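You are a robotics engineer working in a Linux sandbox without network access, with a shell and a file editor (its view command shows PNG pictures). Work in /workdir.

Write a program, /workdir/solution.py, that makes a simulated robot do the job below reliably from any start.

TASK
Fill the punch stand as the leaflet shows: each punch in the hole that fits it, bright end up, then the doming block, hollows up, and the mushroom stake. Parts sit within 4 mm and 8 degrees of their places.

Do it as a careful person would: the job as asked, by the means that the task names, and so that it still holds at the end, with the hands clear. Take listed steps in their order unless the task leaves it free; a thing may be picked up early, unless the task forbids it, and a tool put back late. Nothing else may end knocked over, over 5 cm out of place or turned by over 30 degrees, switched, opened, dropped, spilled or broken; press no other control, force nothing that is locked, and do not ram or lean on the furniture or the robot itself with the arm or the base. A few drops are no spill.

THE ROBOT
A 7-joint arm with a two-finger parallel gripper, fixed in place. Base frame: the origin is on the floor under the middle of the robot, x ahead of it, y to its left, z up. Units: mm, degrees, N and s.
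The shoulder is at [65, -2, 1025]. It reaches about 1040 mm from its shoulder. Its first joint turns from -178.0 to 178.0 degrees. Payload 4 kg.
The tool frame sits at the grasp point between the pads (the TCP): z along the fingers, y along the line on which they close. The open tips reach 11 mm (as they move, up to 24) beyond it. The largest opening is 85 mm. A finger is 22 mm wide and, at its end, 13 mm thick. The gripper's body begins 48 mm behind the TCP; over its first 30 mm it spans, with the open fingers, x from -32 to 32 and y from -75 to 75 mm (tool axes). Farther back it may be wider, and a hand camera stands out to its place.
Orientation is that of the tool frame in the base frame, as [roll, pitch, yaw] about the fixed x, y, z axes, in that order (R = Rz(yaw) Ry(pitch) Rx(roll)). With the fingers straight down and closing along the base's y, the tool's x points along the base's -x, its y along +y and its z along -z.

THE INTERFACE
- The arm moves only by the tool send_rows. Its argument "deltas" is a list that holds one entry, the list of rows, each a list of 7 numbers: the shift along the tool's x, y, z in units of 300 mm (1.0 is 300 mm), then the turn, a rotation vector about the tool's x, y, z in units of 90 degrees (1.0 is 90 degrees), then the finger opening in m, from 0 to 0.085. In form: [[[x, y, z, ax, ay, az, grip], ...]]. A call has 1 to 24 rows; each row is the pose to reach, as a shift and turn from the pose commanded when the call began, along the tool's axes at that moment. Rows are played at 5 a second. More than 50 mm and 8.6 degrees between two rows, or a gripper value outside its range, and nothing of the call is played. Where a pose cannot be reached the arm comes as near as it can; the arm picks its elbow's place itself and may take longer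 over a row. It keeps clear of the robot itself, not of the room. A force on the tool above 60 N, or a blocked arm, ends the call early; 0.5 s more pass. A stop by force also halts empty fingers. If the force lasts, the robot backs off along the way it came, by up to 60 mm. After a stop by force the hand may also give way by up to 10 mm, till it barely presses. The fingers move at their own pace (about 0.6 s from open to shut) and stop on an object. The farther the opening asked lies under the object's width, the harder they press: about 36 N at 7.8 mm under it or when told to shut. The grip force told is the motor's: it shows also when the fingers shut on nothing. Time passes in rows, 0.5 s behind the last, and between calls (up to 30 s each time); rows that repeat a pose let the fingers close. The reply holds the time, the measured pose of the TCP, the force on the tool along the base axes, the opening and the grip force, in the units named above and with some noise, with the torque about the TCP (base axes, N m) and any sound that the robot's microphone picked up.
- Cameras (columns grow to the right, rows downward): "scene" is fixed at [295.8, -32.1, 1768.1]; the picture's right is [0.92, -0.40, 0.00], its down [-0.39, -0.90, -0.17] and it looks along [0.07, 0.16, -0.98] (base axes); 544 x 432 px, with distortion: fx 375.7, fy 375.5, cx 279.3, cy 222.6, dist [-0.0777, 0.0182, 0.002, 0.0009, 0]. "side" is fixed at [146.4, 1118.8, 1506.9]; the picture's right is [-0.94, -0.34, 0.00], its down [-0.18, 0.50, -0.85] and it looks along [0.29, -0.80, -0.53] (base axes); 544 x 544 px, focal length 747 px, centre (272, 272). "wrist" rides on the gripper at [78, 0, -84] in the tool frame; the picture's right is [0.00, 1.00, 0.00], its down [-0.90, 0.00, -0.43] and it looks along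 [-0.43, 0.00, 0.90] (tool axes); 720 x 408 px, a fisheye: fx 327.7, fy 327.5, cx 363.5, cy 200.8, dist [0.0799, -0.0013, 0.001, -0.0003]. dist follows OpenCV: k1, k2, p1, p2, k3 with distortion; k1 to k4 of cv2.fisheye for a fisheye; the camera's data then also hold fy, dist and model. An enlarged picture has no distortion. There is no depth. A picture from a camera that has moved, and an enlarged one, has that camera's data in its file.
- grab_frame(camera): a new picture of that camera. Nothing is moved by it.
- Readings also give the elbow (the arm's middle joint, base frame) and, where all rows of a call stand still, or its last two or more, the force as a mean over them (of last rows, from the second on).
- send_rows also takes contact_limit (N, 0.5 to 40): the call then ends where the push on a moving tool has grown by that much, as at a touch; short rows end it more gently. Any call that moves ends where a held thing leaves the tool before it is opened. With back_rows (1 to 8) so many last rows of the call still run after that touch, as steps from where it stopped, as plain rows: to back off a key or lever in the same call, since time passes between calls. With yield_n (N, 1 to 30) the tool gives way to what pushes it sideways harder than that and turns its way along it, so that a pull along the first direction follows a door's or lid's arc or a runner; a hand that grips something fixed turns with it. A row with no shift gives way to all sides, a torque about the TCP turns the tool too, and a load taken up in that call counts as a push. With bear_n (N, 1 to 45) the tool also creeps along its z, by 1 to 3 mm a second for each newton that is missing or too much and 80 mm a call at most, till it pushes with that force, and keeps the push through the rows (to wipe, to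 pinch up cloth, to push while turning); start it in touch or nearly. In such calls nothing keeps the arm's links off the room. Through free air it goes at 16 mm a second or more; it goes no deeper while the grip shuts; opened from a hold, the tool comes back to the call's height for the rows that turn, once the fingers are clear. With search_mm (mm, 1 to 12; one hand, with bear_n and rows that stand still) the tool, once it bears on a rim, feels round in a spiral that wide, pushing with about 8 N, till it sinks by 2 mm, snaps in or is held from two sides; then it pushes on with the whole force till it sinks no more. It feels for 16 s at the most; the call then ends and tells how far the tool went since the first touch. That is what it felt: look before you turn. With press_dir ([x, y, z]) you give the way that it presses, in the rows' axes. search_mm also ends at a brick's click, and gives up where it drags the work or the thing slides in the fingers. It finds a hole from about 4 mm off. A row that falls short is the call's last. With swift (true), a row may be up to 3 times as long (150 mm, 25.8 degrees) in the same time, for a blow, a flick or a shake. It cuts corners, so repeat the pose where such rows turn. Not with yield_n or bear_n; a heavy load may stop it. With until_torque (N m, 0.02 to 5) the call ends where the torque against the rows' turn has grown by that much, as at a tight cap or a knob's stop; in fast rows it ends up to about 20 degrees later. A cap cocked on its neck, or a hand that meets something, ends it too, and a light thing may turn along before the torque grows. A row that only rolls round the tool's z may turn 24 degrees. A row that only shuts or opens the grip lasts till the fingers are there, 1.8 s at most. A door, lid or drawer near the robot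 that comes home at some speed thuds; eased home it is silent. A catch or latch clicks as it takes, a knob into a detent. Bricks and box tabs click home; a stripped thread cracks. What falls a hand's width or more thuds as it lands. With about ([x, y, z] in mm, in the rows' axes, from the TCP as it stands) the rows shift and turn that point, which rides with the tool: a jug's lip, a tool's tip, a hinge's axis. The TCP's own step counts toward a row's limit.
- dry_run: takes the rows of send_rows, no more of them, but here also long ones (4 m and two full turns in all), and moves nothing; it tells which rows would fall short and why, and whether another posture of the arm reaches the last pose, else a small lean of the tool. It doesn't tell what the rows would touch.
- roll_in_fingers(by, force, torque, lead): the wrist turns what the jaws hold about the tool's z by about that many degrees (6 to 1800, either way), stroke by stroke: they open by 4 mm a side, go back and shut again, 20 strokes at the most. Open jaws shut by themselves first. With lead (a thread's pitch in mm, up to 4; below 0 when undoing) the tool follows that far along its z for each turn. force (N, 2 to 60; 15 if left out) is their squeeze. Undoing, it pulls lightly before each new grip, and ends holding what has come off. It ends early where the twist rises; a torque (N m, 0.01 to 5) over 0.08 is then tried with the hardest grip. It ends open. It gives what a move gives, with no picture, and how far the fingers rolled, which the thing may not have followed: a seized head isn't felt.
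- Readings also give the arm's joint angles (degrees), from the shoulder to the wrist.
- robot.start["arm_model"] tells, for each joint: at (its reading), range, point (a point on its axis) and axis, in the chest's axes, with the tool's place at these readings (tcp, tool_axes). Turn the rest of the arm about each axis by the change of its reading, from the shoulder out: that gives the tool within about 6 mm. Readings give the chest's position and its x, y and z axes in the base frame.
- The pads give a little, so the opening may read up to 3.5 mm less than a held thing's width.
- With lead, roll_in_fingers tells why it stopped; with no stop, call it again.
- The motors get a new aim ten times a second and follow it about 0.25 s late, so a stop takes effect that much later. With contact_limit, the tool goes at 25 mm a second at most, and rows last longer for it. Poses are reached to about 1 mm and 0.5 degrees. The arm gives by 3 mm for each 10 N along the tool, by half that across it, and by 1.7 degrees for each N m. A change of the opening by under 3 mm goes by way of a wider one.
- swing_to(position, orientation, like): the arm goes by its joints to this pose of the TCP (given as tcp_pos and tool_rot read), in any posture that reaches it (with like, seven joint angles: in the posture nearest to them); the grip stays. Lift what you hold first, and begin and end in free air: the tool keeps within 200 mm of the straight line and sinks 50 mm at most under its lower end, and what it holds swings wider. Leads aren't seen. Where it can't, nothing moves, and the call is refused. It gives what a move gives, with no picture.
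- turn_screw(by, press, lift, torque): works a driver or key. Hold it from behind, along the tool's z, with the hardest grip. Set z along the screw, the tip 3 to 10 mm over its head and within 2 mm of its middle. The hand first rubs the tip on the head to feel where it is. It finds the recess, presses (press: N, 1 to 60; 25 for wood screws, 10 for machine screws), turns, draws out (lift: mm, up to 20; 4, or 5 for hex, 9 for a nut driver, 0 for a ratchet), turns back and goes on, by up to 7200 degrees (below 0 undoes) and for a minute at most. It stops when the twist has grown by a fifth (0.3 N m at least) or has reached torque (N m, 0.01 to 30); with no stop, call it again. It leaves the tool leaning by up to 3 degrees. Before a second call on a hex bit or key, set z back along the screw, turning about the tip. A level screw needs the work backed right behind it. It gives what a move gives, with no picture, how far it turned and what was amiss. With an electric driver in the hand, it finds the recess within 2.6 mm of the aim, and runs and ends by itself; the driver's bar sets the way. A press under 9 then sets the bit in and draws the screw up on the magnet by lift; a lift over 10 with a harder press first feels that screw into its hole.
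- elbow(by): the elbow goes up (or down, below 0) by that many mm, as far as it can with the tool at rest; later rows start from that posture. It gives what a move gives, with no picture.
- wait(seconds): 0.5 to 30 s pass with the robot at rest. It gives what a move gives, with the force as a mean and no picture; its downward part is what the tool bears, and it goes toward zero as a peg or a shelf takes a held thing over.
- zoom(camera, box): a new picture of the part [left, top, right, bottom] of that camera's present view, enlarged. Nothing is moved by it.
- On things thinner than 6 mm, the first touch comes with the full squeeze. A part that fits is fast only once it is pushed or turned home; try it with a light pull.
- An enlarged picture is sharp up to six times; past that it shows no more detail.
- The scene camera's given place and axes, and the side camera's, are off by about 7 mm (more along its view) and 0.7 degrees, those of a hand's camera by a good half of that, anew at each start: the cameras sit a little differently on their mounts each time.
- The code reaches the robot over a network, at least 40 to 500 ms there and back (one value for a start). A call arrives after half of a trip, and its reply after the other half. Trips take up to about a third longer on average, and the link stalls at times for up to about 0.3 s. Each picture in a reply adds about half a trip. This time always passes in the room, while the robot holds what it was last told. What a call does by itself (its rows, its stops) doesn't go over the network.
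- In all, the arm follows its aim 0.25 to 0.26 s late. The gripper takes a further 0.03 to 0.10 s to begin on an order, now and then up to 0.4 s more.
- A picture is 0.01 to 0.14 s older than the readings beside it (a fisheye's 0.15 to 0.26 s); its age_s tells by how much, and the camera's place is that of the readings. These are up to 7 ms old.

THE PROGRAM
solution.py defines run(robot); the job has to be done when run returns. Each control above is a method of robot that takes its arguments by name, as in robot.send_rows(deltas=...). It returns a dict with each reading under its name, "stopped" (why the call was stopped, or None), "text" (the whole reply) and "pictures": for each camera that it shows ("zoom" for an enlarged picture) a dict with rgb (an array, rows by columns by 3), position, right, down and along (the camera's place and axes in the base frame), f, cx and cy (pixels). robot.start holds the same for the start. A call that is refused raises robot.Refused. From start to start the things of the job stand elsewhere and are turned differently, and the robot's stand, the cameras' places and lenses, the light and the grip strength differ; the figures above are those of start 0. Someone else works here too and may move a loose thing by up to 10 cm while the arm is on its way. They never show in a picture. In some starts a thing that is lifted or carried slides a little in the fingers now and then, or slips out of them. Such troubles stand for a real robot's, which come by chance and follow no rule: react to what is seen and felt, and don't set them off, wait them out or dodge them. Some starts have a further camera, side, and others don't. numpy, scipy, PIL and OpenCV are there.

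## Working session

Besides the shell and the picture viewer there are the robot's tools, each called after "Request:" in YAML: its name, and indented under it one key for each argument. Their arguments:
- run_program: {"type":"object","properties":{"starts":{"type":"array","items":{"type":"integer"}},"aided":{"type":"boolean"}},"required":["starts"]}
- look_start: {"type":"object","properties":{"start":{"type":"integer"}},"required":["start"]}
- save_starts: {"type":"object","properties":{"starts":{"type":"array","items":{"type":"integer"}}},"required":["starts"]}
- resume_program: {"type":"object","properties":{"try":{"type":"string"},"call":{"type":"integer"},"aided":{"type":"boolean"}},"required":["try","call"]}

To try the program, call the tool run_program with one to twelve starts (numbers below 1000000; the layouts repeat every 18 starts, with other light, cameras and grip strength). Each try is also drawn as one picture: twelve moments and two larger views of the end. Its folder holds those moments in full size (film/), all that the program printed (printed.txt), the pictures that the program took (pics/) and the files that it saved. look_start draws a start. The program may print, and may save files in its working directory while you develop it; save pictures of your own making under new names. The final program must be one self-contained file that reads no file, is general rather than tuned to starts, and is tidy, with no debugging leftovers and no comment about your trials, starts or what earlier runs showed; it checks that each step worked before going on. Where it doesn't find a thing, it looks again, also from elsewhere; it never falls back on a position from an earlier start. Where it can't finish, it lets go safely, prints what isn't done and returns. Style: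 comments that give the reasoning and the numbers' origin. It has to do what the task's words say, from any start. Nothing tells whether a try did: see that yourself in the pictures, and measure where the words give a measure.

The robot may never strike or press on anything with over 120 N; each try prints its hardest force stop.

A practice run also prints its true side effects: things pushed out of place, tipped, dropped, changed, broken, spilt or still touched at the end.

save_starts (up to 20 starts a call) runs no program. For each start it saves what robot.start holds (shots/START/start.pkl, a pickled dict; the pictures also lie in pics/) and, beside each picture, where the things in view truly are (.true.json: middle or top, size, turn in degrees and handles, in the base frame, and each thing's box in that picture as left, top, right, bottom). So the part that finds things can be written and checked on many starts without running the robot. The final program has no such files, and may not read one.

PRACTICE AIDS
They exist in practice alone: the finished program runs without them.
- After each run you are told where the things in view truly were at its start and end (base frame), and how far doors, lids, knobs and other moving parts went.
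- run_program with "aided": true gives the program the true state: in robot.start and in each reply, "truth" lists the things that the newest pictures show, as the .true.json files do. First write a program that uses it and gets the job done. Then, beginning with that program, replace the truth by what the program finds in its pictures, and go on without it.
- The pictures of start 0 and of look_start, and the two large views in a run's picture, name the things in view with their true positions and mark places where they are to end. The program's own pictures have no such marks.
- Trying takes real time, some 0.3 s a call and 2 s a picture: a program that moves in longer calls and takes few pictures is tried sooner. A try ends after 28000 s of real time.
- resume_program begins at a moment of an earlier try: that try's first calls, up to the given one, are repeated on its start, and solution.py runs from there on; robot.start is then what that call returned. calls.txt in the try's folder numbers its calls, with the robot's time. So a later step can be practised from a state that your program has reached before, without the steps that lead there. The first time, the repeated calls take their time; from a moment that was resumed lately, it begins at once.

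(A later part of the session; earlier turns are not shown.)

```bash
cd /workdir && ls -la . src dev runs 2>/dev/null && wc -l src/*.py && cat src/a_geometry.py src/b_parts.py
```

```text
.:
total 80
drwxr-xr-x  9 agent agent  4096 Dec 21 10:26 .
drwxr-xr-x 22 root  root   4096 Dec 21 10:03 ..
drwxr-xr-x  2 agent agent  4096 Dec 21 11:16 dev
drwxr-xr-x  2 agent agent  4096 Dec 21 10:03 pics
drwxr-xr-x  8 agent agent  4096 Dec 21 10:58 runs
drwxr-xr-x 26 agent agent  4096 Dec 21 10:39 shots
-rw-r--r--  1 agent agent 43177 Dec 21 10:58 solution.py
drwxr-xr-x  2 agent agent  4096 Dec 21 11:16 src
drwxr-xr-x  3 agent agent  4096 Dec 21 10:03 start0
drwxr-xr-x  2 agent agent  4096 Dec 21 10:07 v

dev:
total 100
drwxr-xr-x 2 agent agent 4096 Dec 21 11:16 .
drwxr-xr-x 9 agent agent 4096 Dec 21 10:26 ..
-rw-r--r-- 1 agent agent 5844 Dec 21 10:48 aided1.py
-rw-r--r-- 1 agent agent 3117 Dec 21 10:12 base.py
-rw-r--r-- 1 agent agent 1153 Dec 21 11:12 c1.py
-rw-r--r-- 1 agent agent 2302 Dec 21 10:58 exp1.py
-rw-r--r-- 1 agent agent  632 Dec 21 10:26 k1.py
-rw-r--r-- 1 agent agent 1111 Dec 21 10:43 k2.py
-rw-r--r-- 1 agent agent 1270 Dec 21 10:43 k3.py
-rw-r--r-- 1 agent agent  865 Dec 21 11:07 k4.py
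-rw-r--r-- 1 agent agent 1914 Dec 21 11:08 k5.py
-rw-r--r-- 1 agent agent 1248 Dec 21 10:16 m1.py
-rw-r--r-- 1 agent agent  332 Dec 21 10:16 m2.py
-rw-r--r-- 1 agent agent 2684 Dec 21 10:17 m3.py
-rw-r--r-- 1 agent agent 1612 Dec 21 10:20 m4.py
-rw-r--r-- 1 agent agent 1360 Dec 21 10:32 m5.py
-rw-r--r-- 1 agent agent 1070 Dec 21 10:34 m6.py
-rw-r--r-- 1 agent agent 5290 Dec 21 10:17 meas.py
-rw-r--r-- 1 agent agent  830 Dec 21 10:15 mont.py
-rw-r--r-- 1 agent agent 2720 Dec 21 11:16 p1.py
-rw-r--r-- 1 agent agent  503 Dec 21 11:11 show.py
-rw-r--r-- 1 agent agent  834 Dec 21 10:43 truth.py
-rw-r--r-- 1 agent agent  512 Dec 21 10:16 x11.npy

runs:
total 32
drwxr-xr-x 8 agent agent 4096 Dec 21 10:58 .
drwxr-xr-x 9 agent agent 4096 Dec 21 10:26 ..
drwxr-xr-x 4 agent agent 4096 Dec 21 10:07 002_start11
drwxr-xr-x 4 agent agent 4096 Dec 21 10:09 003_start11
drwxr-xr-x 4 agent agent 4096 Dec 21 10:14 004_start11
drwxr-xr-x 4 agent agent 4096 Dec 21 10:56 006_start0
drwxr-xr-x 4 agent agent 4096 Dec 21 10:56 006_start8
drwxr-xr-x 4 agent agent 4096 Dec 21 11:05 007_start0

src:
total 80
drwxr-xr-x 2 agent agent  4096 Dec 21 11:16 .
drwxr-xr-x 9 agent agent  4096 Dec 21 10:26 ..
-rw-r--r-- 1 agent agent  4649 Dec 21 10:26 a_geometry.py
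-rw-r--r-- 1 agent agent 10031 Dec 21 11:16 b_parts.py
-rw-r--r-- 1 agent agent  5387 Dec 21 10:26 c_arm.py
-rw-r--r-- 1 agent agent 13577 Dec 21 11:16 d_plan.py
-rw-r--r-- 1 agent agent  3370 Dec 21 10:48 e_motion.py
-rw-r--r-- 1 agent agent 10036 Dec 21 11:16 f_sight.py
-rw-r--r-- 1 agent agent  8882 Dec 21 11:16 g_eyes.py
  119 src/a_geometry.py
  198 src/b_parts.py
  100 src/c_arm.py
  239 src/d_plan.py
   70 src/e_motion.py
  170 src/f_sight.py
  142 src/g_eyes.py
 1038 total
"""Fill the punch stand as its leaflet shows.

The scene camera gives a first idea of where the work board lies.  All else is
seen with the wrist camera, whose mounting error is first fitted on the stand.
Each part is then found, gripped, measured in the fingers, lowered into its
hole by touch and looked at again.  Punches lie flat but must end upright, so
they are gripped on a slant; where the arm cannot reach both ends of that move,
the punch is first laid back on its rack the other way round.

Units are mm, degrees and N.  A pose is a 4 x 4 matrix.  Sizes of the stand, the
parts and the hand were measured in enlarged camera pictures.
"""
from collections import namedtuple

import cv2
import numpy as np
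from numpy.linalg import inv, norm
from scipy.ndimage import gaussian_filter1d
from scipy.optimize import least_squares
from scipy.spatial.transform import Rotation


class Setback(Exception):
    """A step did not work out; the part in question is taken up afresh."""


# ---------------------------------------------------------------- geometry

def shift(x=0.0, y=0.0, z=0.0):
    pose = np.eye(4)
    pose[:3, 3] = x, y, z
    return pose


def turn(x=0.0, y=0.0, z=0.0):
    """The turn by this rotation vector."""
    pose = np.eye(4)
    pose[:3, :3] = Rotation.from_rotvec([x, y, z], degrees=True).as_matrix()
    return pose


def carry(pose, points):
    """Points given in the pose's frame, in the frame that the pose is given in."""
    return points @ pose[:3, :3].T + pose[:3, 3]


def difference(start, end):
    """Shift and rotation vector from one pose to another, in the first one's axes."""
    step = inv(start) @ end
    return step[:3, 3], Rotation.from_matrix(step[:3, :3]).as_rotvec(degrees=True)


def heading(vector):
    return np.degrees(np.arctan2(vector[1], vector[0]))


def ring(radius, z, count=32):
    angle = np.arange(count) * 2 * np.pi / count
    return np.c_[radius * np.cos(angle), radius * np.sin(angle), np.full(count, z)]


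def oblong(x0, x1, y0, y1, z):
    return np.array([[x0, y0, z], [x1, y0, z], [x1, y1, z], [x0, y1, z]], float)


def centred(length, width, z):
    return oblong(-length / 2, length / 2, -width / 2, width / 2, z)


def dome(radius, height, z, lowest=0):
    """Rings on an ellipsoid about z, from the latitude `lowest` up to its pole."""
    return np.vstack([ring(radius * np.cos(a), z + height * np.sin(a))
                      for a in np.radians(np.arange(lowest, 90, 10))])


def skin(bottom, top, step):
    """Points about `step` apart on the surface of the solid between two oblongs."""
    sides = (bottom[1] - bottom[0], bottom[3] - bottom[0], top[0] - bottom[0])
    a, b, c = np.meshgrid(*[np.linspace(0, 1, int(np.ceil(norm(s) / step)) + 1) for s in sides])
    outside = (a % 1 == 0) | (b % 1 == 0) | (c % 1 == 0)
    a, b, c = (v[outside][:, None] for v in (a, b, c))
    low, high = (q[0] + a * (q[1] - q[0]) + b * (q[3] - q[0]) for q in (bottom, top))
    return low + c * (high - low)


# ---------------------------------------------------------------- the hand

FULL_OPENING = 85.0
PAD_HALF_WIDTH = 11.0
# The wrist camera in the tool frame; its axes are right, down and along.
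CAMERA = shift(77.0, 0.0, -84.2) @ turn(y=-25.45) @ turn(z=90)


def fingertip(opening):
    """How far the tips reach past the TCP: 11 open, 24 shut, on links 57.5 long."""
    return np.sqrt(57.5 ** 2 - (opening / 2 - 5.7) ** 2) - 33


def finger_solids(opening):
    """Pad, knuckle and the two links of both fingers, each as two oblongs."""
    y, z = opening / 2, fingertip(opening)
    one = [(oblong(-11, 11, y, y + 13, z - 38), oblong(-11, 11, y, y + 13, z)),
           (oblong(-14, 14, y + 3, y + 32, z - 46), oblong(-14, 14, y + 3, y + 16, z - 31)),
           (oblong(-20, 20, 6, 20, -78), oblong(-20, 20, y, y + 14, z - 40)),
           (oblong(-14, 14, 48, 72, -94), oblong(-14, 14, y + 16, y + 32, z - 46))]
    return [(a * [1, side, 1], b * [1, side, 1]) for a, b in one for side in (1, -1)]


def hand_points(opening):
    """Surface points of the hand; dense on the pads, which work in narrow places."""
    fingers = [skin(a, b, 3 if i < 2 else 7) for i, (a, b) in enumerate(finger_solids(opening))]
    palm = skin(centred(64, 76, -95), centred(60, 60, -58), 12)
    socket = skin(oblong(-56, -36, -17, 17, -120), oblong(-56, -36, -17, 17, -77), 9)
    camera = carry(CAMERA, skin(centred(24, 24, -26), centred(24, 24, 0), 8))
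    module = skin(oblong(36, 72, -46, 46, -160), oblong(36, 72, -46, 46, -132), 14)
    wrist = [ring(42, z, 16) for z in range(-260, -89, 17)]
    return np.vstack(fingers + [palm, socket, camera, module] + wrist)


# ---------------------------------------------------------------- the things

# The stand's frame: middle of its top, x toward the row of round holes, z up.
STAND_SIZE = (180.0, 240.0, 45.0)
BOARD_SIZE = (370.0, 740.0, 15.0)
MAT_SIZE = (358.0, 728.0)
BOARD_TOP = 745.0       # first guess of its height; the wrist camera measures it
HOLE_DEPTH, RECESS_DEPTH = 26.0, 10.0
CHAMFER = 4.6           # a hole's rim is this much wider than the part that fits it
# The board's frame: middle of its top, x away from the robot.  Built onto it are two racks, each of
# two notched rails, and the stake's holder.  These are boxes, given by their low and high corners.
RACKS = np.array([[-54.2, 255.0], [-55.9, -255.0]])
RAILS = [((x + dx - 4, y - 94, 0), (x + dx + 4, y + 94, 17.6)) for x, y in RACKS for dx in (-19.1, 19.1)]
HOLDER = (72, -253, 0), (118, -207, 24)
NOTCH_HEIGHT = 14.0
OVERHANG = 39.0         # a racked punch's butt is about this far from the rack's middle

Grasp = namedtuple('Grasp', 'pose width cost family')


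class Part:
    """A loose part.  Its frame: middle of the end that goes down, z up once seated.

    solids   convex point sets that make up its shape
    marks    lines on its surface, as (points, outward normal), that tell its ends apart
    hole     place and rim size in the stand's top; depth is how far it goes in
    twins    turns about z that leave it looking the same
    lying    turns that set it down in each of the ways it can come to rest; the first
             `steady` of them are fit for putting it down on the mat
    """
    colour = 'steel'
    is_round = False
    marks = ()
    steady = 1

    def __init__(self, name, hole, depth):
        self.name, self.hole, self.depth = name, hole, depth
        self.length = max(s[:, 2].max() for s in self.solids)
        self.width = 2 * max(s[:, 1].max() for s in self.solids)
        self.boxes = [(s.min(0), s.max(0)) for s in self.solids]
        self.points = np.vstack([skin(oblong(a[0], b[0], a[1], b[1], a[2]),
                                      oblong(a[0], b[0], a[1], b[1], b[2]), 6) for a, b in self.boxes])
        self.pose = None    # where it was last seen
        self.done = False   # whether it was seen in its place in the stand
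        self.notch = None   # the middle of the notch that it came from, in the board's frame

    def middle(self, pose):
        return carry(pose, np.array([0, 0, self.length / 2]))

    def upright(self, pose):
        """Of the poses that look like this one, the one that is nearest to the first way of lying."""
        return max((pose @ twin for twin in self.twins), key=lambda p: p[2, 1] / 2 - p[2, 0])

    def seats(self, stand):
        return [stand @ shift(*self.hole[:2], -self.depth) @ twin for twin in self.twins]


def slanted(angle, flipped):
    """The tool closing along y, its fingers `angle` off -z; flipped puts the camera on the far side."""
    return turn(y=180 - angle) @ turn(z=0 if flipped else 180)


class Punch(Part):
    def list_grasps(self, widths):
        """Grips across the shank, with the hand leaning toward the bright end.

        `foot` is how near the fingers come to the butt, `past` how far their tips
        pass the axis.  Both should be large, but the rails and the board limit them.
        """
        grasps = []
        for roll, width in widths.items():
            for angle in (24, 26, 28, 31, 35, 40, 45, 50, 55, 60, 64, 90):
                sin, cos = np.sin(np.radians(angle)), np.cos(np.radians(angle))
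                for flipped in (False, True):
                    for foot in (21, 24, 27, 30, 33):
                        for past in (10, 8, 6, 4, 2):
                            tip = shift(past - PAD_HALF_WIDTH * cos, 0, foot + PAD_HALF_WIDTH * sin)
                            pose = turn(z=roll) @ tip @ slanted(angle, flipped) @ shift(z=-fingertip(width))
                            # Unflipped, the camera looks along the punch into the hole.
                            cost = abs(31 - foot) / 12 + ((10 - past) / 4.5) ** 2 + 0.8 * flipped
                            grasps.append(Grasp(pose, width, cost, (roll, angle, flipped, angle == 90 and foot)))
        return grasps


class DomingPunch(Punch):
    is_round = True
    twins = [turn(z=a) for a in range(0, 360, 20)]
    lying = [turn(y=90)]

    def __init__(self, name, length, shank, ball, hole_y):
        r, neck, centre = shank / 2, 0.31 * shank, length - ball / 2
        self.solids = [np.vstack([ring(r - 1.6, 0), ring(r, 1.6), ring(r, 60.5), ring(neck, 66)]),
                       np.vstack([ring(neck, 66), ring(neck, centre)]),
                       dome(ball / 2, ball / 2, centre, -85)]
        self.shank = (shank, shank)
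        self.grasps = self.list_grasps({0: shank, 180: shank})
        super().__init__(name, (47.2, hole_y, shank + CHAMFER), HOLE_DEPTH)

    def upright(self, pose):
        return pose @ turn(z=heading(-pose[2])) if abs(pose[2, 2]) < 0.9 else pose


class FlatPunch(Punch):
    twins = [turn(), turn(z=180)]

    def __init__(self, name, length, shank, edge, hole_y):
        thick, wide = self.shank = shank
        shoulder = length - 22      # the bright, ground end is 22 long
        self.solids = [np.vstack([centred(thick - 3, wide - 3, 0), centred(thick, wide, 1.5),
                                  centred(thick, wide, shoulder), centred(*edge, length)])]
        corners = centred(thick, wide, shoulder)
        self.marks = [(np.linspace(corners[i], corners[(i + 1) % 4], 10)[1:-1], np.array(normal))
                      for i, normal in enumerate(([0, -1, 0], [1, 0, 0], [0, 1, 0], [-1, 0, 0]))]
        self.lying = [turn(y=90), turn(y=90) @ turn(z=90)]
        self.grasps = self.list_grasps({0: wide, 180: wide, 90: thick, 270: thick})
        super().__init__(name, (0.0, hole_y, thick + CHAMFER, wide + CHAMFER), HOLE_DEPTH)


class Block(Part):
    colour = 'brass'
    twins = [turn()]    # the leaflet has the largest hollow at the front left
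    lying = [turn()] + [turn(y=90) @ turn(z=a) for a in range(0, 360, 90)] + [turn(y=180)]
    steady = 5

    def __init__(self, name):
        self.solids = [np.vstack([centred(49.5, 49.5, 0), centred(49.5, 49.5, 25.5)])]
        hollows = ((-9, 9, 12.6), (12.3, -12.3, 10), (-14.3, -14.3, 8), (14.2, 14.2, 6.1))
        self.marks = [(ring(r, 26, int(3 * r)) + [x, y, 0], np.array([0, 0, 1])) for x, y, r in hollows]
        self.grasps = [Grasp(shift(z=13) @ turn(z=roll) @ slanted(angle, flipped) @ shift(z=past - fingertip(50)),
                             50, min(angle, 45) / 45 + (6 - past) / 6, (roll, angle, flipped))
                       for roll in range(0, 360, 90) for angle in (0, 15, 30, 45, 90, 135, 180)
                       for flipped in (False, True) for past in (6, 2, -2, -5)]
        super().__init__(name, (-50.0, 52.2, 55.2, 55.2), RECESS_DEPTH)


class Stake(Part):
    twins = [turn(z=a) for a in range(0, 360, 90)]
    # On its side it rests on the rim of its head and the end of its tang.
    lying = [turn(y=79) @ turn(z=a) for a in (0, 30, 60)] + [turn()]

    def __init__(self, name):
        self.solids = [np.vstack([centred(13, 13, 0), centred(16, 16, 1.5), centred(16, 16, 26)]),
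                       np.vstack([ring(13, 26), ring(13, 31), ring(9, 36)]),
                       np.vstack([ring(9, 36), ring(9, 63)]),
                       np.vstack([ring(9, 63), ring(21, 68), dome(21, 7.5, 77)])]
        self.grasps = [Grasp(turn(z=roll) @ shift(z=72) @ slanted(angle, flipped) @ shift(z=10 - fingertip(42)),
                             42, (angle > 0) + abs((roll + 45) % 90 - 45) / 45, (roll, angle, flipped))
                       for roll in range(0, 360, 15) for angle in (0, 30, 45, 80) for flipped in (False, True)]
        super().__init__(name, (-50.0, -55.8, 20.6, 20.6), HOLE_DEPTH)


def parts_in_order():
    """The parts in the leaflet's order."""
    return [DomingPunch('tiny doming punch', 85, 10, 13, 85.45),
            DomingPunch('small doming punch', 88, 13, 17, 32.1),
            DomingPunch('medium doming punch', 92, 16, 21, -25.2),
            DomingPunch('big doming punch', 98, 20, 26, -85.5),
            FlatPunch('narrow liner', 85, (9, 9), (0.6, 8.1), 90.45),
            FlatPunch('wide liner', 90, (13, 13), (0.6, 11.7), 39.9),
            FlatPunch('slim planisher', 85, (7, 16), (2.4, 16), -14.7),
            FlatPunch('broad planisher', 90, (9, 22), (3.5, 22), -75.7),
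            Block('doming block'),
            Stake('mushroom stake')]


class Fixture:
    """The stand or the board as the camera sees it: level lines."""
    solids, length = (), 0

    def __init__(self, oblongs, circles=()):
        lines = [np.linspace(a, b, int(np.clip(norm(b - a) / 3, 4, 40)) + 2)[1:-1]
                 for corners in oblongs for a, b in zip(corners, np.roll(corners, 1, 0))]
        self.marks = [(line, np.array([0, 0, 1])) for line in lines + list(circles)]


class Obstacles:
    """Boxes, each given as (pose, low corner, high corner)."""

    def __init__(self, boxes):
        self.frames = np.array([inv(pose @ shift(*np.add(a, b) / 2)) for pose, a, b in boxes])
        self.halves = np.array([np.subtract(b, a) / 2 for _, a, b in boxes])

    def distance(self, points, far=40.0):
        """The least distance of the points from any box, up to `far`; below 0 inside one."""
        points = np.ascontiguousarray(points.T)
        low, high = points.min(1), points.max(1)
        turns, offsets = self.frames[:, :3, :3], self.frames[:, :3, 3]
        apart = np.abs(turns @ (low + high) / 2 + offsets) - self.halves - np.abs(turns) @ (high - low) / 2
        least = far
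        for i in np.flatnonzero(apart.max(1) < far):
            out = np.abs(turns[i] @ points + offsets[i, :, None]) - self.halves[i, :, None]
            worst = out.max(0)
            near = worst < least
            if near.any():
                least = min(least, (norm(np.maximum(out[:, near], 0), axis=0) + np.minimum(worst[near], 0)).min())
        return least
```

```bash
cd /workdir && cat src/c_arm.py src/d_plan.py
```

```text
# ---------------------------------------------------------------- the arm

def pose_of(reading):
    pose = shift(*reading['tcp_pos'])
    pose[:3, :3] = Rotation.from_euler('xyz', reading['tool_rot'], degrees=True).as_matrix()
    return pose


class Kinematics:
    """The arm model from robot.start; every method takes many postures at once."""
    LEVER = 300.0   # mm that count like one radian: the length from the wrist to the TCP

    def __init__(self, start):
        model = start['arm_model']
        chest = np.array(start['chest axes'], float)
        self.at = np.array(model['at'], float)
        self.low, self.high = np.array(model['range'], float).T
        self.axes = np.array(model['axis'], float) @ chest
        self.axes /= norm(self.axes, axis=1)[:, None]
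        self.points = np.array(model['point'], float) @ chest + start['chest position']
        self.tool = pose_of(start)
        self.shoulder = self.points[1]
        self.cross = np.array([np.cross(np.eye(3), axis) for axis in self.axes])
        # Starting points for the solver: elbow up, the wrist any way.
        self.seeds = np.random.default_rng(0).uniform([-50, 10, -80, 30, -170, -100, -170],
                                                      [50, 70, 80, 130, 170, 100, 170], (40, 7))

    def forward(self, postures):
        """Tool poses, and each joint's place and axis."""
        angles = np.radians(postures - self.at)[:, :, None, None]
        turns = np.eye(3) + np.sin(angles) * self.cross + (1 - np.cos(angles)) * (self.cross @ self.cross)
        rotation, offset = np.tile(np.eye(3), (len(postures), 1, 1)), np.zeros((len(postures), 3))
        places, axes = [], []
        for i, point in enumerate(self.points):
            places.append(rotation @ point + offset)
            axes.append(rotation @ self.axes[i])
            rotation = rotation @ turns[:, i]
            offset = places[-1] - rotation @ point
        poses = np.tile(np.eye(4), (len(postures), 1, 1))
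        poses[:, :3, :3], poses[:, :3, 3] = rotation, offset
        return poses @ self.tool, np.stack(places, 1), np.stack(axes, 1)

    def pose(self, posture):
        return self.forward(posture[None])[0][0]

    def solve(self, postures, goals, place_only=False, rounds=25):
        """Damped least squares toward the goal poses: the postures, and how far each still is off."""
        postures = np.array(postures, float)
        size = 3 if place_only else 6
        for _ in range(rounds):
            poses, places, axes = self.forward(postures)
            twist = Rotation.from_matrix(goals[..., :3, :3] @ poses[:, :3, :3].transpose(0, 2, 1)).as_rotvec()
            error = np.c_[goals[..., :3, 3] - poses[:, :3, 3], self.LEVER * twist][:, :size]
            if np.abs(error).max() < 0.05:
                break
            jacobian = np.concatenate([np.cross(axes, poses[:, None, :3, 3] - places), self.LEVER * axes], 2)
            jacobian = jacobian[:, :, :size]
            square = jacobian.transpose(0, 2, 1) @ jacobian + 15.0 ** 2 * np.eye(size)
            step = np.degrees(jacobian @ np.linalg.solve(square, error[:, :, None]))[:, :, 0]
            postures += step / np.maximum(1, np.abs(step).max(1, keepdims=True) / 30)
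            if place_only:
                postures = np.clip(postures, self.low + 4, self.high - 4)
        return postures, norm(error, axis=1)

    def strain(self, postures):
        """A cost for being near a joint's limit, a straight elbow or wrist, or an odd posture."""
        margin = np.minimum(postures - self.low, self.high - postures)
        elbow = self.forward(postures)[1][:, 3] - self.shoulder
        cost = (np.maximum(0, 1 - margin / 20) ** 2).sum(1) * 4 + (postures[:, 2] / 90) ** 2
        cost += 3 * np.maximum(0, 1 - np.abs(postures[:, 5]) / 20) ** 2
        cost += 3 * np.maximum(0, 1 - postures[:, 3] / 35) ** 2
        # The elbow stays high, and ahead of the camera mast on the robot's stand.
        allowed = (margin.min(1) > 4) & (postures[:, 3] > 12) & (elbow[:, 2] > 60) & (elbow[:, 0] > -30)
        return np.where(allowed, cost, np.inf)

    def within_reach(self, pose):
        """Quick test on the wrist, 309 behind the TCP: the elbow's range sets these distances."""
        return 240 < norm(carry(pose, np.array([0, 0, -309.0])) - self.shoulder) < 740

    def postures(self, poses, near=None):
        """Postures at poses[0] from which straight moves through the others are possible.

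        Gives the postures at the first and at the last pose, and their strains.
        """
        if not all(self.within_reach(pose) for pose in poses):
            return np.empty((0, 7)), np.empty((0, 7)), np.empty(0)
        seeds = self.seeds + [heading(carry(poses[0], np.array([0, 0, -309.0])) - self.shoulder), 0, 0, 0, 0, 0, 0]
        first, off = self.solve(seeds if near is None else np.vstack([seeds, near]), poses[0])
        first = (first + 180) % 360 - 180
        strain = np.where(off < 1, self.strain(first), np.inf)
        last = first
        for pose in poses[1:]:
            before = last
            last, off = self.solve(before, pose, rounds=10)
            smooth = (off < 1) & (np.abs(last - before).max(1) < 30)
            strain = np.maximum(strain, np.where(smooth, self.strain(last), np.inf))
        good = np.isfinite(strain)
        return first[good], last[good], strain[good]


# ---------------------------------------------------------------- planning

GAP = 12.0          # the fingers open this much wider than what they take or leave
STAND_OFF = 60.0    # length of the straight approach and retreat along the fingers
HOVER = 14.0        # a carried part stops this far over the rim or rest it goes to

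# One carry: the grasp, the pose the part is taken to, how far short of it the
# fingers must let go, and the postures before the approach and over the goal.
Leg = namedtuple('Leg', 'grasp goal short before over')


def effort(change):
    """A cost for a change of posture; the last joint counts least, as it only rolls the hand."""
    return np.abs(change) @ [1, 1, 1, 1, 1, 1, 0.4] / 300


class Planner:
    """What is known of the bench, and the moves that are free of it."""

    def __init__(self, arm, parts):
        self.arm, self.parts = arm, parts
        self.board = self.stand = None
        self.hands = {}

    def hand(self, opening):
        opening = round(min(opening, FULL_OPENING))
        if opening not in self.hands:
            self.hands[opening] = hand_points(opening)
        return self.hands[opening]

    def fixtures(self):
        """Table, board, stand, racks and the stake's holder."""
        length, width, height = np.array(BOARD_SIZE) / [2, 2, 1]
        boxes = [(self.board, (-length - 120, -900, -200), (500, 900, -height)),
                 (self.board, (-length, -width, -height), (length, width, 0))]
        if self.stand is not None:
            length, width, height = np.array(STAND_SIZE) / [2, 2, 1]
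            boxes.append((self.stand, (-length, -width, -height), (length, width, 0)))
        return boxes + [(self.board, a, b) for a, b in RAILS + [HOLDER]]

    def obstacles(self, but=None):
        length, width, _ = np.array(BOARD_SIZE) / 2
        # The leaflet leans back by 33 degrees from the board's far edge, with a wall behind it.
        boxes = self.fixtures() + [(self.board @ shift(length + 8, 0, -15) @ turn(y=33), (0, -400, 0), (200, 400, 330)),
                                   (self.board, (length + 220, -900, 0), (900, 900, 1200))]
        # Past the board's ends there may be other things, up to 60 over it.
        free = max([width + 100] + [abs(carry(inv(self.board), p.pose[:3, 3])[1]) + 90
                                    for p in self.parts if p.pose is not None])
        boxes += [(self.board, (-400, y, 0), (500, y + 500, 60)) for y in (free, -free - 500)]
        return Obstacles(boxes + self.others(but))

    def others(self, but):
        return [(p.pose, a, b) for p in self.parts if p is not but and p.pose is not None for a, b in p.boxes]

    def clearance(self, obstacles, opening, poses):
        return min(obstacles.distance(carry(pose, self.hand(opening)), 10) for pose in poses)

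    def is_free(self, path, points, obstacles, margin):
        """Whether the hand's points and the arm's links stay clear along straight moves of the joints."""
        steps = [np.linspace(a, b, int(np.abs(b - a).max() / 2.5) + 2)[1:] for a, b in zip(path, path[1:])]
        poses, places, _ = self.arm.forward(np.vstack(steps))
        elbows, wrists = places[:, 3], places[:, 5]
        links = np.vstack([elbows, (elbows + wrists) / 2, wrists])
        # The links are 50 in radius; the hand also keeps off the arm's own column.
        hands = np.vstack([poses[:, :3, 3], places[:, 6]])
        if obstacles.distance(links, 70) < 70 or norm(hands[:, :2] - self.arm.points[0, :2], axis=1).min() < 140:
            return False
        return all(obstacles.distance(carry(pose, points), margin) >= margin for pose in poses)

    def route(self, start, end, points, obstacles, loaded):
        """Postures that lead from one posture to another, or None.

        The joints turn evenly while the TCP is held to a level line, as low as
        is free: that keeps a load over the board and close to it.
        """
        ends = self.arm.forward(np.array([start, end]))[0]
        margin = min(10, min(obstacles.distance(carry(pose, points)) for pose in ends) - 1)
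        span = np.abs(end - start).max()
        if not loaded or span < 8:
            path = np.linspace(start, end, int(span / 60) + 2)
            if self.is_free(path, points, obstacles, margin + 10 * (span > 30 and margin == 10)):
                return path[1:]
        count = int(max(span / (30 if loaded else 45), norm(ends[1, :3, 3] - ends[0, :3, 3]) / 150)) + 2
        for rise in (0, 30, 60, 100, 150, 220, 300):
            line = np.linspace(ends[0], ends[1], count)
            line[:, 2, 3] = ends[:, 2, 3].max() + rise
            bends = self.arm.solve(np.linspace(start, end, count), line, place_only=True)[0]
            path = [start]
            for posture in [*bends, end]:
                if np.abs(posture - path[-1]).max() > 1:
                    path.append(posture)
            if len(path) == 1 or self.is_free(path, points, obstacles, margin):
                return path[1:-1] + [end]
        return None

    def grips(self, part, source, obstacles):
        """The best free grasp of each family on the part lying at `source`, with its cost."""
        best = {}
        for grasp in sorted(part.grasps, key=lambda g: g.cost):
            pick = source @ grasp.pose
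            known = best.get(grasp.family, (np.inf,))[0]
            if pick[2, 2] > -0.4 or grasp.cost >= known or not self.arm.within_reach(pick):
                continue
            room = self.clearance(obstacles, grasp.width + GAP, [pick])
            if room >= 1:
                room = min(room, self.clearance(obstacles, grasp.width, [pick]),
                           self.clearance(obstacles, grasp.width + GAP, [pick @ shift(z=-d) for d in (12, 25, 45)]))
            cost = grasp.cost + max(0, 3 - room)
            if room >= 1 and cost < known:
                best[grasp.family] = cost, grasp
        return best.values()

    def shortfall(self, part, hold, opening, goal, seated, obstacles):
        """How far above `goal` the part must be let go for the hand to stay free, or None.

        With half of its depth in the hole a part is guided, and slides the rest of the way.
        """
        for short in np.arange(0, part.depth / 2 + 1 if seated else 1, 2.0):
            place = shift(z=short) @ goal @ hold
            if self.clearance(obstacles, opening, [place]) >= (2.5 if seated else 1.5):
                way = [shift(z=20) @ place, shift(z=40) @ place, place @ shift(z=-20), place @ shift(z=-STAND_OFF)]
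                return short if self.clearance(obstacles, opening, way) >= 1.5 else None
        return None

    def buried(self, part, pose):
        """How deep the part stands in the stand or the holder at this pose."""
        holder = self.board @ shift(*np.mean(HOLDER, 0)[:2], HOLDER[1][2])
        for top, size in ((self.stand, STAND_SIZE), (holder, np.subtract(*HOLDER[::-1]))):
            butt = carry(inv(top), pose[:3, 3])
            if pose[2, 2] > 0.9 and butt[2] < -1 and (np.abs(butt[:2]) < np.divide(size[:2], 2)).all():
                return -butt[2]
        return 0

    def lift(self, part, pose):
        """How far straight up frees the part from a hole, holder or notch at this pose."""
        return HOVER + max(self.buried(part, pose), 10)

    def likely_poses(self, part):
        """Where a part that has not been seen may well be: in its place, or the stake in its holder."""
        poses = part.seats(self.stand)[:1]
        return poses + [self.board @ shift(*np.mean(HOLDER, 0)[:2], 4)] if isinstance(part, Stake) else poses

    def leg(self, part, source, goals, seated, now):
        """The best carry from `source` to one of the goals, or None."""
        obstacles = self.obstacles(but=part)
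        options = []
        for cost, grasp in self.grips(part, source, obstacles):
            for goal in goals:
                place = goal @ grasp.pose
                if place[2, 2] < -0.4 and self.arm.within_reach(place):
                    swivel = norm(difference(source, goal)[1])
                    options.append((cost + swivel / 150, grasp, goal))
        best, picks = (np.inf, None), {}
        for cost, grasp, goal in sorted(options, key=lambda option: option[0]):
            if cost >= best[0]:
                break
            if grasp.family not in picks:
                pick = source @ grasp.pose
                way = [pick @ shift(z=-STAND_OFF), pick, shift(z=self.lift(part, source)) @ pick]
                picks[grasp.family] = self.arm.postures(way, now)
            before, lifted, pick_strain = picks[grasp.family]
            if not len(before):
                continue
            short = self.shortfall(part, grasp.pose, grasp.width + GAP, goal, seated, obstacles)
            if short is None:
                continue
            place = shift(z=short) @ goal @ grasp.pose
            way = [shift(z=self.lift(part, goal)) @ goal @ grasp.pose, place, place @ shift(z=-STAND_OFF)]
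            over, _, place_strain = self.arm.postures(way, lifted[np.argsort(pick_strain)[:12]])
            if not len(over):
                continue
            travel = effort(lifted[:, None] - over) + effort(before - now)[:, None] / 4
            total = cost + short / 10 + pick_strain[:, None] + place_strain + travel
            points = np.vstack([self.hand(grasp.width), carry(inv(grasp.pose), part.points)])
            for i, j in zip(*np.unravel_index(np.argsort(total, None)[:24:4], total.shape)):
                if total[i, j] < best[0] and self.route(lifted[i], over[j], points, obstacles, True) is not None:
                    best = total[i, j], Leg(grasp, goal, short, before[i], over[j])
        return best

    def rests(self, part):
        """Places to put the part down for a new grip."""
        # A punch's own notch, or one that a punch at least as wide has left; either way round.
        for other in sorted(self.parts, key=lambda p: p is not part) if isinstance(part, Punch) else ():
            if isinstance(other, Punch) and other.notch is not None and other.width >= part.width:
                notch = self.board @ other.notch
                if all(p is part or p.pose is None or norm(p.middle(p.pose) - notch[:3, 3]) > 40 for p in self.parts):
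                    for way in (0, 180):
                        for lying, height in zip(part.lying, part.shank):
                            yield notch @ shift(z=height / 2) @ turn(z=way) @ lying @ shift(z=-OVERHANG)
        # What does not roll can also go on the mat, at the roomiest spot of either half.
        things = Obstacles(self.fixtures()[2:] + self.others(part))
        for side in () if part.is_round else (1, -1):
            spots = [self.board @ shift(x, side * y) for x in range(-130, 131, 20) for y in range(0, 321, 20)]
            spot = max(spots, key=lambda s: things.distance(carry(s, ring(1, 15, 3)), 80)
                       - norm(s[:2, 3] - self.arm.shoulder[:2]) / 20)
            for lying in part.lying[:part.steady]:
                for way in range(0, 360, 45):
                    rest = spot @ turn(z=way) @ lying @ shift(z=-part.length / 2)
                    rest = shift(z=self.board[2, 3] - carry(rest, np.vstack(part.solids))[:, 2].min()) @ rest
                    if things.distance(carry(rest, part.points)) > 8:
                        yield rest

    def vantage(self, target, distance, tilt, yaws, now):
        """A posture in which the camera sees the target about `tilt` from above, heading for one of the `yaws`."""
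        wishes = np.array([(t, y) for t in range(-30, 51, 10) for y in range(-180, 180, 30)], float)
        goals = np.array([shift(*target) @ turn(z=y) @ turn(y=180 - t) @ turn(z=90) @ shift(z=-distance)
                          for t, y in wishes]) @ inv(CAMERA)
        cost = np.abs(wishes[:, 0] - tilt) / 8
        if yaws is not None:
            cost += np.abs((wishes[:, 1:] - yaws + 180) % 360 - 180).min(1) / 30
        hand, obstacles = self.hand(FULL_OPENING), self.obstacles()
        cost += [3 * (obstacles.distance(carry(goal @ CAMERA, np.outer(distance - np.arange(35, 120, 6), [0, 0, 1])), 1) < 0)
                 for goal in goals]
        seeds = np.tile([heading(target - self.arm.shoulder), 35, 0, 85, 0, 60, 0], (len(goals), 1))
        seeds[:, 6] = seeds[:, 0] - wishes[:, 1]
        postures, off = self.arm.solve(np.vstack([seeds, np.tile(now, (len(goals), 1))]), np.vstack([goals, goals]))
        postures = (postures + 180) % 360 - 180
        cost = np.tile(cost, 2) + self.arm.strain(postures) + effort(postures - now)
        for i in np.argsort(cost):
            if off[i] < 1 and np.isfinite(cost[i]):
                if obstacles.distance(carry(self.arm.pose(postures[i]), hand)) > 25:
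                    return postures[i]
        raise Setback('there is no place to look from')

    def plan(self, part, now):
        """The next carry for this part, and whether it ends in the stand."""
        seats = part.seats(self.stand)
        cost, leg = self.leg(part, part.pose, seats, True, now)
        if leg is not None:
            return leg, True
        for rest in self.rests(part):
            if self.leg(part, rest, seats, True, now)[1] is not None:
                twins = [turn(z=a) for a in (0, -20, 20)] if part.is_round else part.twins
                cost, leg = self.leg(part, part.pose, [rest @ twin for twin in twins], False, now)
                if leg is not None:
                    return leg, False
        raise Setback('the arm cannot take it from where it lies')
```

```bash
cd /workdir && cat src/e_motion.py src/f_sight.py
```

```text
# ---------------------------------------------------------------- moving

class Arm:
    """The robot's controls in terms of poses.  Moves start from the measured pose, which cancels the arm's sag."""

    def __init__(self, robot, planner):
        self.robot, self.planner, self.reading = robot, planner, robot.start
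        self.opening = FULL_OPENING     # as last asked for
        self.held = None                # the opening read on the part in the fingers

    @property
    def pose(self):
        return pose_of(self.reading)

    @property
    def posture(self):
        return np.array(self.reading['joint angles'], float)

    def call(self, control, **arguments):
        """Run one control; gives why it stopped early, if it did."""
        try:
            self.reading = getattr(self.robot, control)(**arguments)
        except self.robot.Refused as refusal:
            raise Setback(f'{control} was refused ({refusal})') from refusal
        if self.held is not None and self.reading['gripper_width'] < self.held / 2:
            self.held = None
            raise Setback('it slipped out of the fingers')
        return self.reading['stopped']

    def move(self, goal, step=15.0, rest=1, **options):
        """Go straight to the pose, `step` mm a row, then stay for `rest` rows."""
        offset, swivel = difference(self.pose, goal)
        count = int(np.clip(np.ceil(max(norm(offset) / step, norm(swivel) / 4)), 1, 24 - rest))
        shares = [k / count for k in range(1, count + 1)] + [1] * rest
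        rows = [[*map(float, offset * s / 300), *map(float, swivel * s / 90), self.opening / 1000] for s in shares]
        return self.call('send_rows', deltas=[rows], **options)

    def settle(self, goal):
        """Reach a pose in free air to 0.3 mm and 0.2 degrees, as far as a few corrections allow."""
        for _ in range(3):
            offset, swivel = difference(self.pose, goal)
            if norm(offset) < 0.3 and norm(swivel) < 0.2:
                return
            if self.move(goal, rest=2):
                raise Setback('the arm was stopped')
        if norm(difference(self.pose, goal)[0]) > 2:
            raise Setback('the arm does not get there')

    def grip(self, opening):
        """Set the fingers, and give them time to get there."""
        self.opening = float(min(opening, FULL_OPENING))
        self.held = None
        self.move(self.pose, rest=3)
        return self.reading['gripper_width']

    def travel(self, end, part=None, hold=None):
        """Swing to a posture by a free route; `hold` is the tool's pose in the frame of the part that it carries."""
        points = self.planner.hand(max(self.opening, self.reading['gripper_width']))
        if part is not None:
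            points = np.vstack([points, carry(inv(hold), part.points)])
        route = self.planner.route(self.posture, end, points, self.planner.obstacles(but=part), part is not None)
        if route is None:
            raise Setback('there is no free way for the arm')
        for posture in route:
            pose = self.planner.arm.pose(posture)
            angles = Rotation.from_matrix(pose[:3, :3]).as_euler('xyz', degrees=True)
            if self.call('swing_to', position=pose[:3, 3].tolist(), orientation=angles.tolist(), like=posture.tolist()):
                raise Setback('the arm was stopped on its way')


# ---------------------------------------------------------------- pictures

# A fitted pose.  `quality` is the mean strength, 0 to 1, of the edges found on the shape's
# lines; `score` adds them up, so that of two shapes the one that explains more edges wins.
Match = namedtuple('Match', 'score quality pose mount')


class View:
    """An enlarged picture, which has no distortion, and the camera's pose."""

    def __init__(self, picture, mount=np.eye(4)):
        self.told = shift(*picture['position'])
        self.told[:3, :3] = Rotation.from_matrix(np.c_[picture['right'], picture['down'], picture['along']]).as_matrix()
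        self.camera = self.told @ mount
        self.focal, self.centre = picture['f'], np.array([picture['cx'], picture['cy']])
        self.image = cv2.GaussianBlur(picture['rgb'].astype(np.float32), (0, 0), 0.8)
        self.visible = np.pad(np.ones(np.subtract(self.image.shape[:2], 8), np.float32), 4)
        # Ratios of colours hardly change between light and shade.
        red, green, blue = cv2.split(np.log(cv2.GaussianBlur(self.image, (0, 0), 1.2) + 8))
        self.redness, self.yellowness = red - green, green - blue

    def hide(self, solids):
        """Mark what lies behind these convex point sets."""
        for points in solids:
            hull = cv2.convexHull(self.project(points).astype(np.int32))
            cv2.fillConvexPoly(self.visible, hull, 0)
            cv2.polylines(self.visible, [hull], True, 0, 7)

    def project(self, points):
        local = (points - self.camera[:3, 3]) @ self.camera[:3, :3]
        return self.centre + self.focal * local[..., :2] / np.maximum(local[..., 2:], 10)

    def sample(self, image, pixels):
        """The image's values at an array of rows of pixels; 0 outside it."""
        return cv2.remap(image, pixels.astype(np.float32), None, cv2.INTER_LINEAR)

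    def sees(self, points):
        return self.sample(self.visible, self.project(points)[None])[0] > 0.5

    def contour(self, shape, pose, spacing=1.5):
        """Points of the shape's outline and marks that show here, and their normals in the picture."""
        hulls, points, normals = [], [], []
        for solid in shape.solids:
            pixels = self.project(carry(pose, solid))
            order = cv2.convexHull(pixels.astype(np.float32), returnPoints=False)[:, 0]
            sides = np.roll(pixels[order], -1, 0) - pixels[order]
            lengths = np.maximum(norm(sides, axis=1), 1e-6)
            hulls.append((solid[order], pixels[order], lengths, sides[:, ::-1] * [1, -1] / lengths[:, None]))
        step = spacing * self.focal / norm(pose[:3, 3] - self.camera[:3, 3])
        for hull in hulls:
            corners, _, lengths, outward = hull
            ends = np.cumsum(lengths)
            places = np.arange(step / 2, min(ends[-1], 500 * step), step)
            i = np.searchsorted(ends, places)
            back = ((ends[i] - places) / lengths[i])[:, None]
            along = back * corners[i] + (1 - back) * np.roll(corners, -1, 0)[i]
            beyond = self.project(carry(pose, along)) + 1.5 * outward[i]
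            free = np.ones(len(i), bool)
            for other in hulls:
                if other is not hull:
                    free &= (beyond @ other[3].T - (other[1] * other[3]).sum(1)).max(1) > 0
            points.append(along[free])
            normals.append(outward[i][free])
        for line, facing in shape.marks:
            ray = self.camera[:3, 3] - carry(pose, line[0])
            if ray @ pose[:3, :3] @ facing > 0.2 * norm(ray):
                tangents = np.gradient(self.project(carry(pose, line)), axis=0)
                points.append(line)
                normals.append(tangents[:, ::-1] * [1, -1] / np.maximum(norm(tangents, axis=1), 1e-6)[:, None])
        return np.vstack(points), np.vstack(normals)

    def edges(self, pixels, normals, reach):
        """How many pixels along each normal the best edge within `reach` lies, and its strength."""
        steps = np.arange(-np.ceil(reach) - 2, np.ceil(reach) + 2.1, 0.5)
        across = pixels[:, None] + steps[:, None] * normals[:, None]
        tangents = normals[:, None, ::-1] * [1, -1]
        profiles = sum(self.sample(self.image, across + k * tangents) for k in (-2, 0, 2)) / 3
        slope = 2 * norm(gaussian_filter1d(profiles, 1.6, axis=1, order=1), axis=2)
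        # A step counts against the brightness around it; grain and wood figure stay near 0.02.
        contrast = slope / (profiles.mean(2) + 50)
        peaks = (slope >= np.roll(slope, 1, 1)) & (slope > np.roll(slope, -1, 1)) & (np.abs(steps) <= reach)
        strength = peaks * contrast ** 2 / (contrast ** 2 + 0.035 ** 2)
        best = np.clip((strength * contrast ** 0.25 * np.exp(-(steps / reach) ** 2 / 2)).argmax(1), 1, len(steps) - 2)
        rows = np.arange(len(best))
        left, middle, right = (slope[rows, best + k] for k in (-1, 0, 1))
        finer = 0.25 * (left - right) / np.minimum(left - 2 * middle + right, -1e-6)
        return steps[best] + np.clip(finer, -0.5, 0.5), strength[rows, best]

    def measure(self, shape, pose, reach, buried):
        """For each visible point of the contour: the point, the direction in which it would have to move,
        both in the camera's frame, how many mm its edge lies that way, and the edge's strength."""
        points, normals = self.contour(shape, pose)
        keep = self.sees(carry(pose, points)) & (points[:, 2] >= buried)
        if not keep.any():
            return np.empty((0, 3)), np.empty((0, 3)), np.empty(0), np.empty(0)
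        points, normals = carry(pose, points[keep]), normals[keep]
        local = carry(inv(self.camera), points)
        scale = np.maximum(local[:, 2], 10) / self.focal
        offset, strength = self.edges(self.project(points), normals, np.clip(reach / np.median(scale), 1.5, 60))
        return local, np.c_[normals, -(normals * local[:, :2]).sum(1) / local[:, 2]], offset * scale, strength

    def from_above(self, image, middle, extent, cell):
        """The image as a map of the level plane through `middle`; x grows with the column, y with the row."""
        ticks = np.arange(-extent, extent, cell)
        places = middle + np.stack([*np.meshgrid(ticks, ticks), np.zeros((len(ticks), len(ticks)))], 2)
        return self.sample(image * self.visible, self.project(places)), places


def fit(shape, pose, views, reach, leeway, frame=None, buried=-np.inf, calibrate=False):
    """Move the shape onto the edges in the views, which are sought ever nearer, from `reach` mm down.

    `leeway` is how far it is likely to be off, along and about the axes of `frame`.  What lies
    below z = `buried` on the shape is hidden.  With `calibrate`, the camera's mount is fitted too.
    """
    frame = pose @ shift(z=shape.length / 2) if frame is None else frame
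    start, change, mount = inv(frame) @ pose, np.zeros(12), np.eye(4)
    prior = 1 / np.square([*leeway, *np.array([5, 5, 5, 0.7, 0.7, 0.7]) * (1 if calibrate else 1e-5)])
    for radius in np.geomspace(reach, 0.7, int(np.log(reach) * 2) + 4):
        rows, offsets, strengths = [], [], []
        for view in views:
            local, push, offset, strength = view.measure(shape, pose, radius, buried)
            to_frame = inv(frame) @ view.camera
            way = push @ to_frame[:3, :3].T
            rows.append(np.c_[way, np.radians(np.cross(carry(to_frame, local) - change[:3], way)),
                              -push, -np.radians(np.cross(local, push))])
            offsets.append(offset)
            strengths.append(strength)
        rows, offsets, strengths = (np.concatenate(v) for v in (rows, offsets, strengths))
        step = np.zeros(12)
        for scale in radius * np.array([1, 0.5, 0.3, 0.3]):
            # Neighbouring points share their errors, so each counts as good to 0.7 mm only.
            weights = strengths / (1 + ((offsets - rows @ step) / scale) ** 2) / 0.7 ** 2
            step = np.linalg.solve(rows.T * weights @ rows + np.diag(prior), rows.T * weights @ offsets - prior * change)
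        change += step
        pose = frame @ shift(*change[:3]) @ turn(*change[3:6]) @ start
        if calibrate:
            mount = shift(*change[6:9]) @ turn(*change[9:])
            for view in views:
                view.camera = view.told @ mount
    strengths = np.concatenate([view.measure(shape, pose, 0.55, buried)[3] for view in views])
    return Match((strengths - 0.4).sum(), strengths.sum() / max(len(strengths), 25), pose, mount)


def matches(chart, places, outlines, border, count, spread=6):
    """Where, and how turned, convex outlines best cover high values of the chart, with low ones on a border round them.

    Gives up to `count` of (contrast, place, turns); the turns are those that fit about equally well.
    """
    cell = places[0, 1, 0] - places[0, 0, 0]
    half = int((max(norm(o[:, :2], axis=1).max() for o in outlines) + border) / cell) + 2
    angles, scores = np.arange(0, 360, spread), []
    for angle in angles:
        inside = np.zeros((2 * half + 1, 2 * half + 1), np.uint8)
        for outline in outlines:
            corners = (carry(turn(z=angle), outline)[:, :2] / cell + half) * 16
            cv2.fillConvexPoly(inside, cv2.convexHull(corners.astype(np.int32)), 1, shift=4)
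        around = (cv2.distanceTransform(1 - inside, cv2.DIST_L2, 3) < border / cell) & (inside == 0)
        kernel = inside / inside.sum() - around / around.sum()
        scores.append(cv2.filter2D(chart, -1, kernel.astype(np.float32), borderType=cv2.BORDER_CONSTANT))
    scores, found = np.array(scores), []
    best = scores.max(0)
    for _ in range(count):
        at = np.unravel_index(best.argmax(), best.shape)
        by_angle = scores[:, at[0], at[1]]
        quarters = (by_angle.argmax() + np.arange(4) * len(angles) // 4) % len(angles)
        found.append((best[at], places[at], angles[quarters[by_angle[quarters] >= min(best[at] * 0.7, best[at])]]))
        best[norm(places - places[at], axis=2) < 4 * border] = -1
    return found
```

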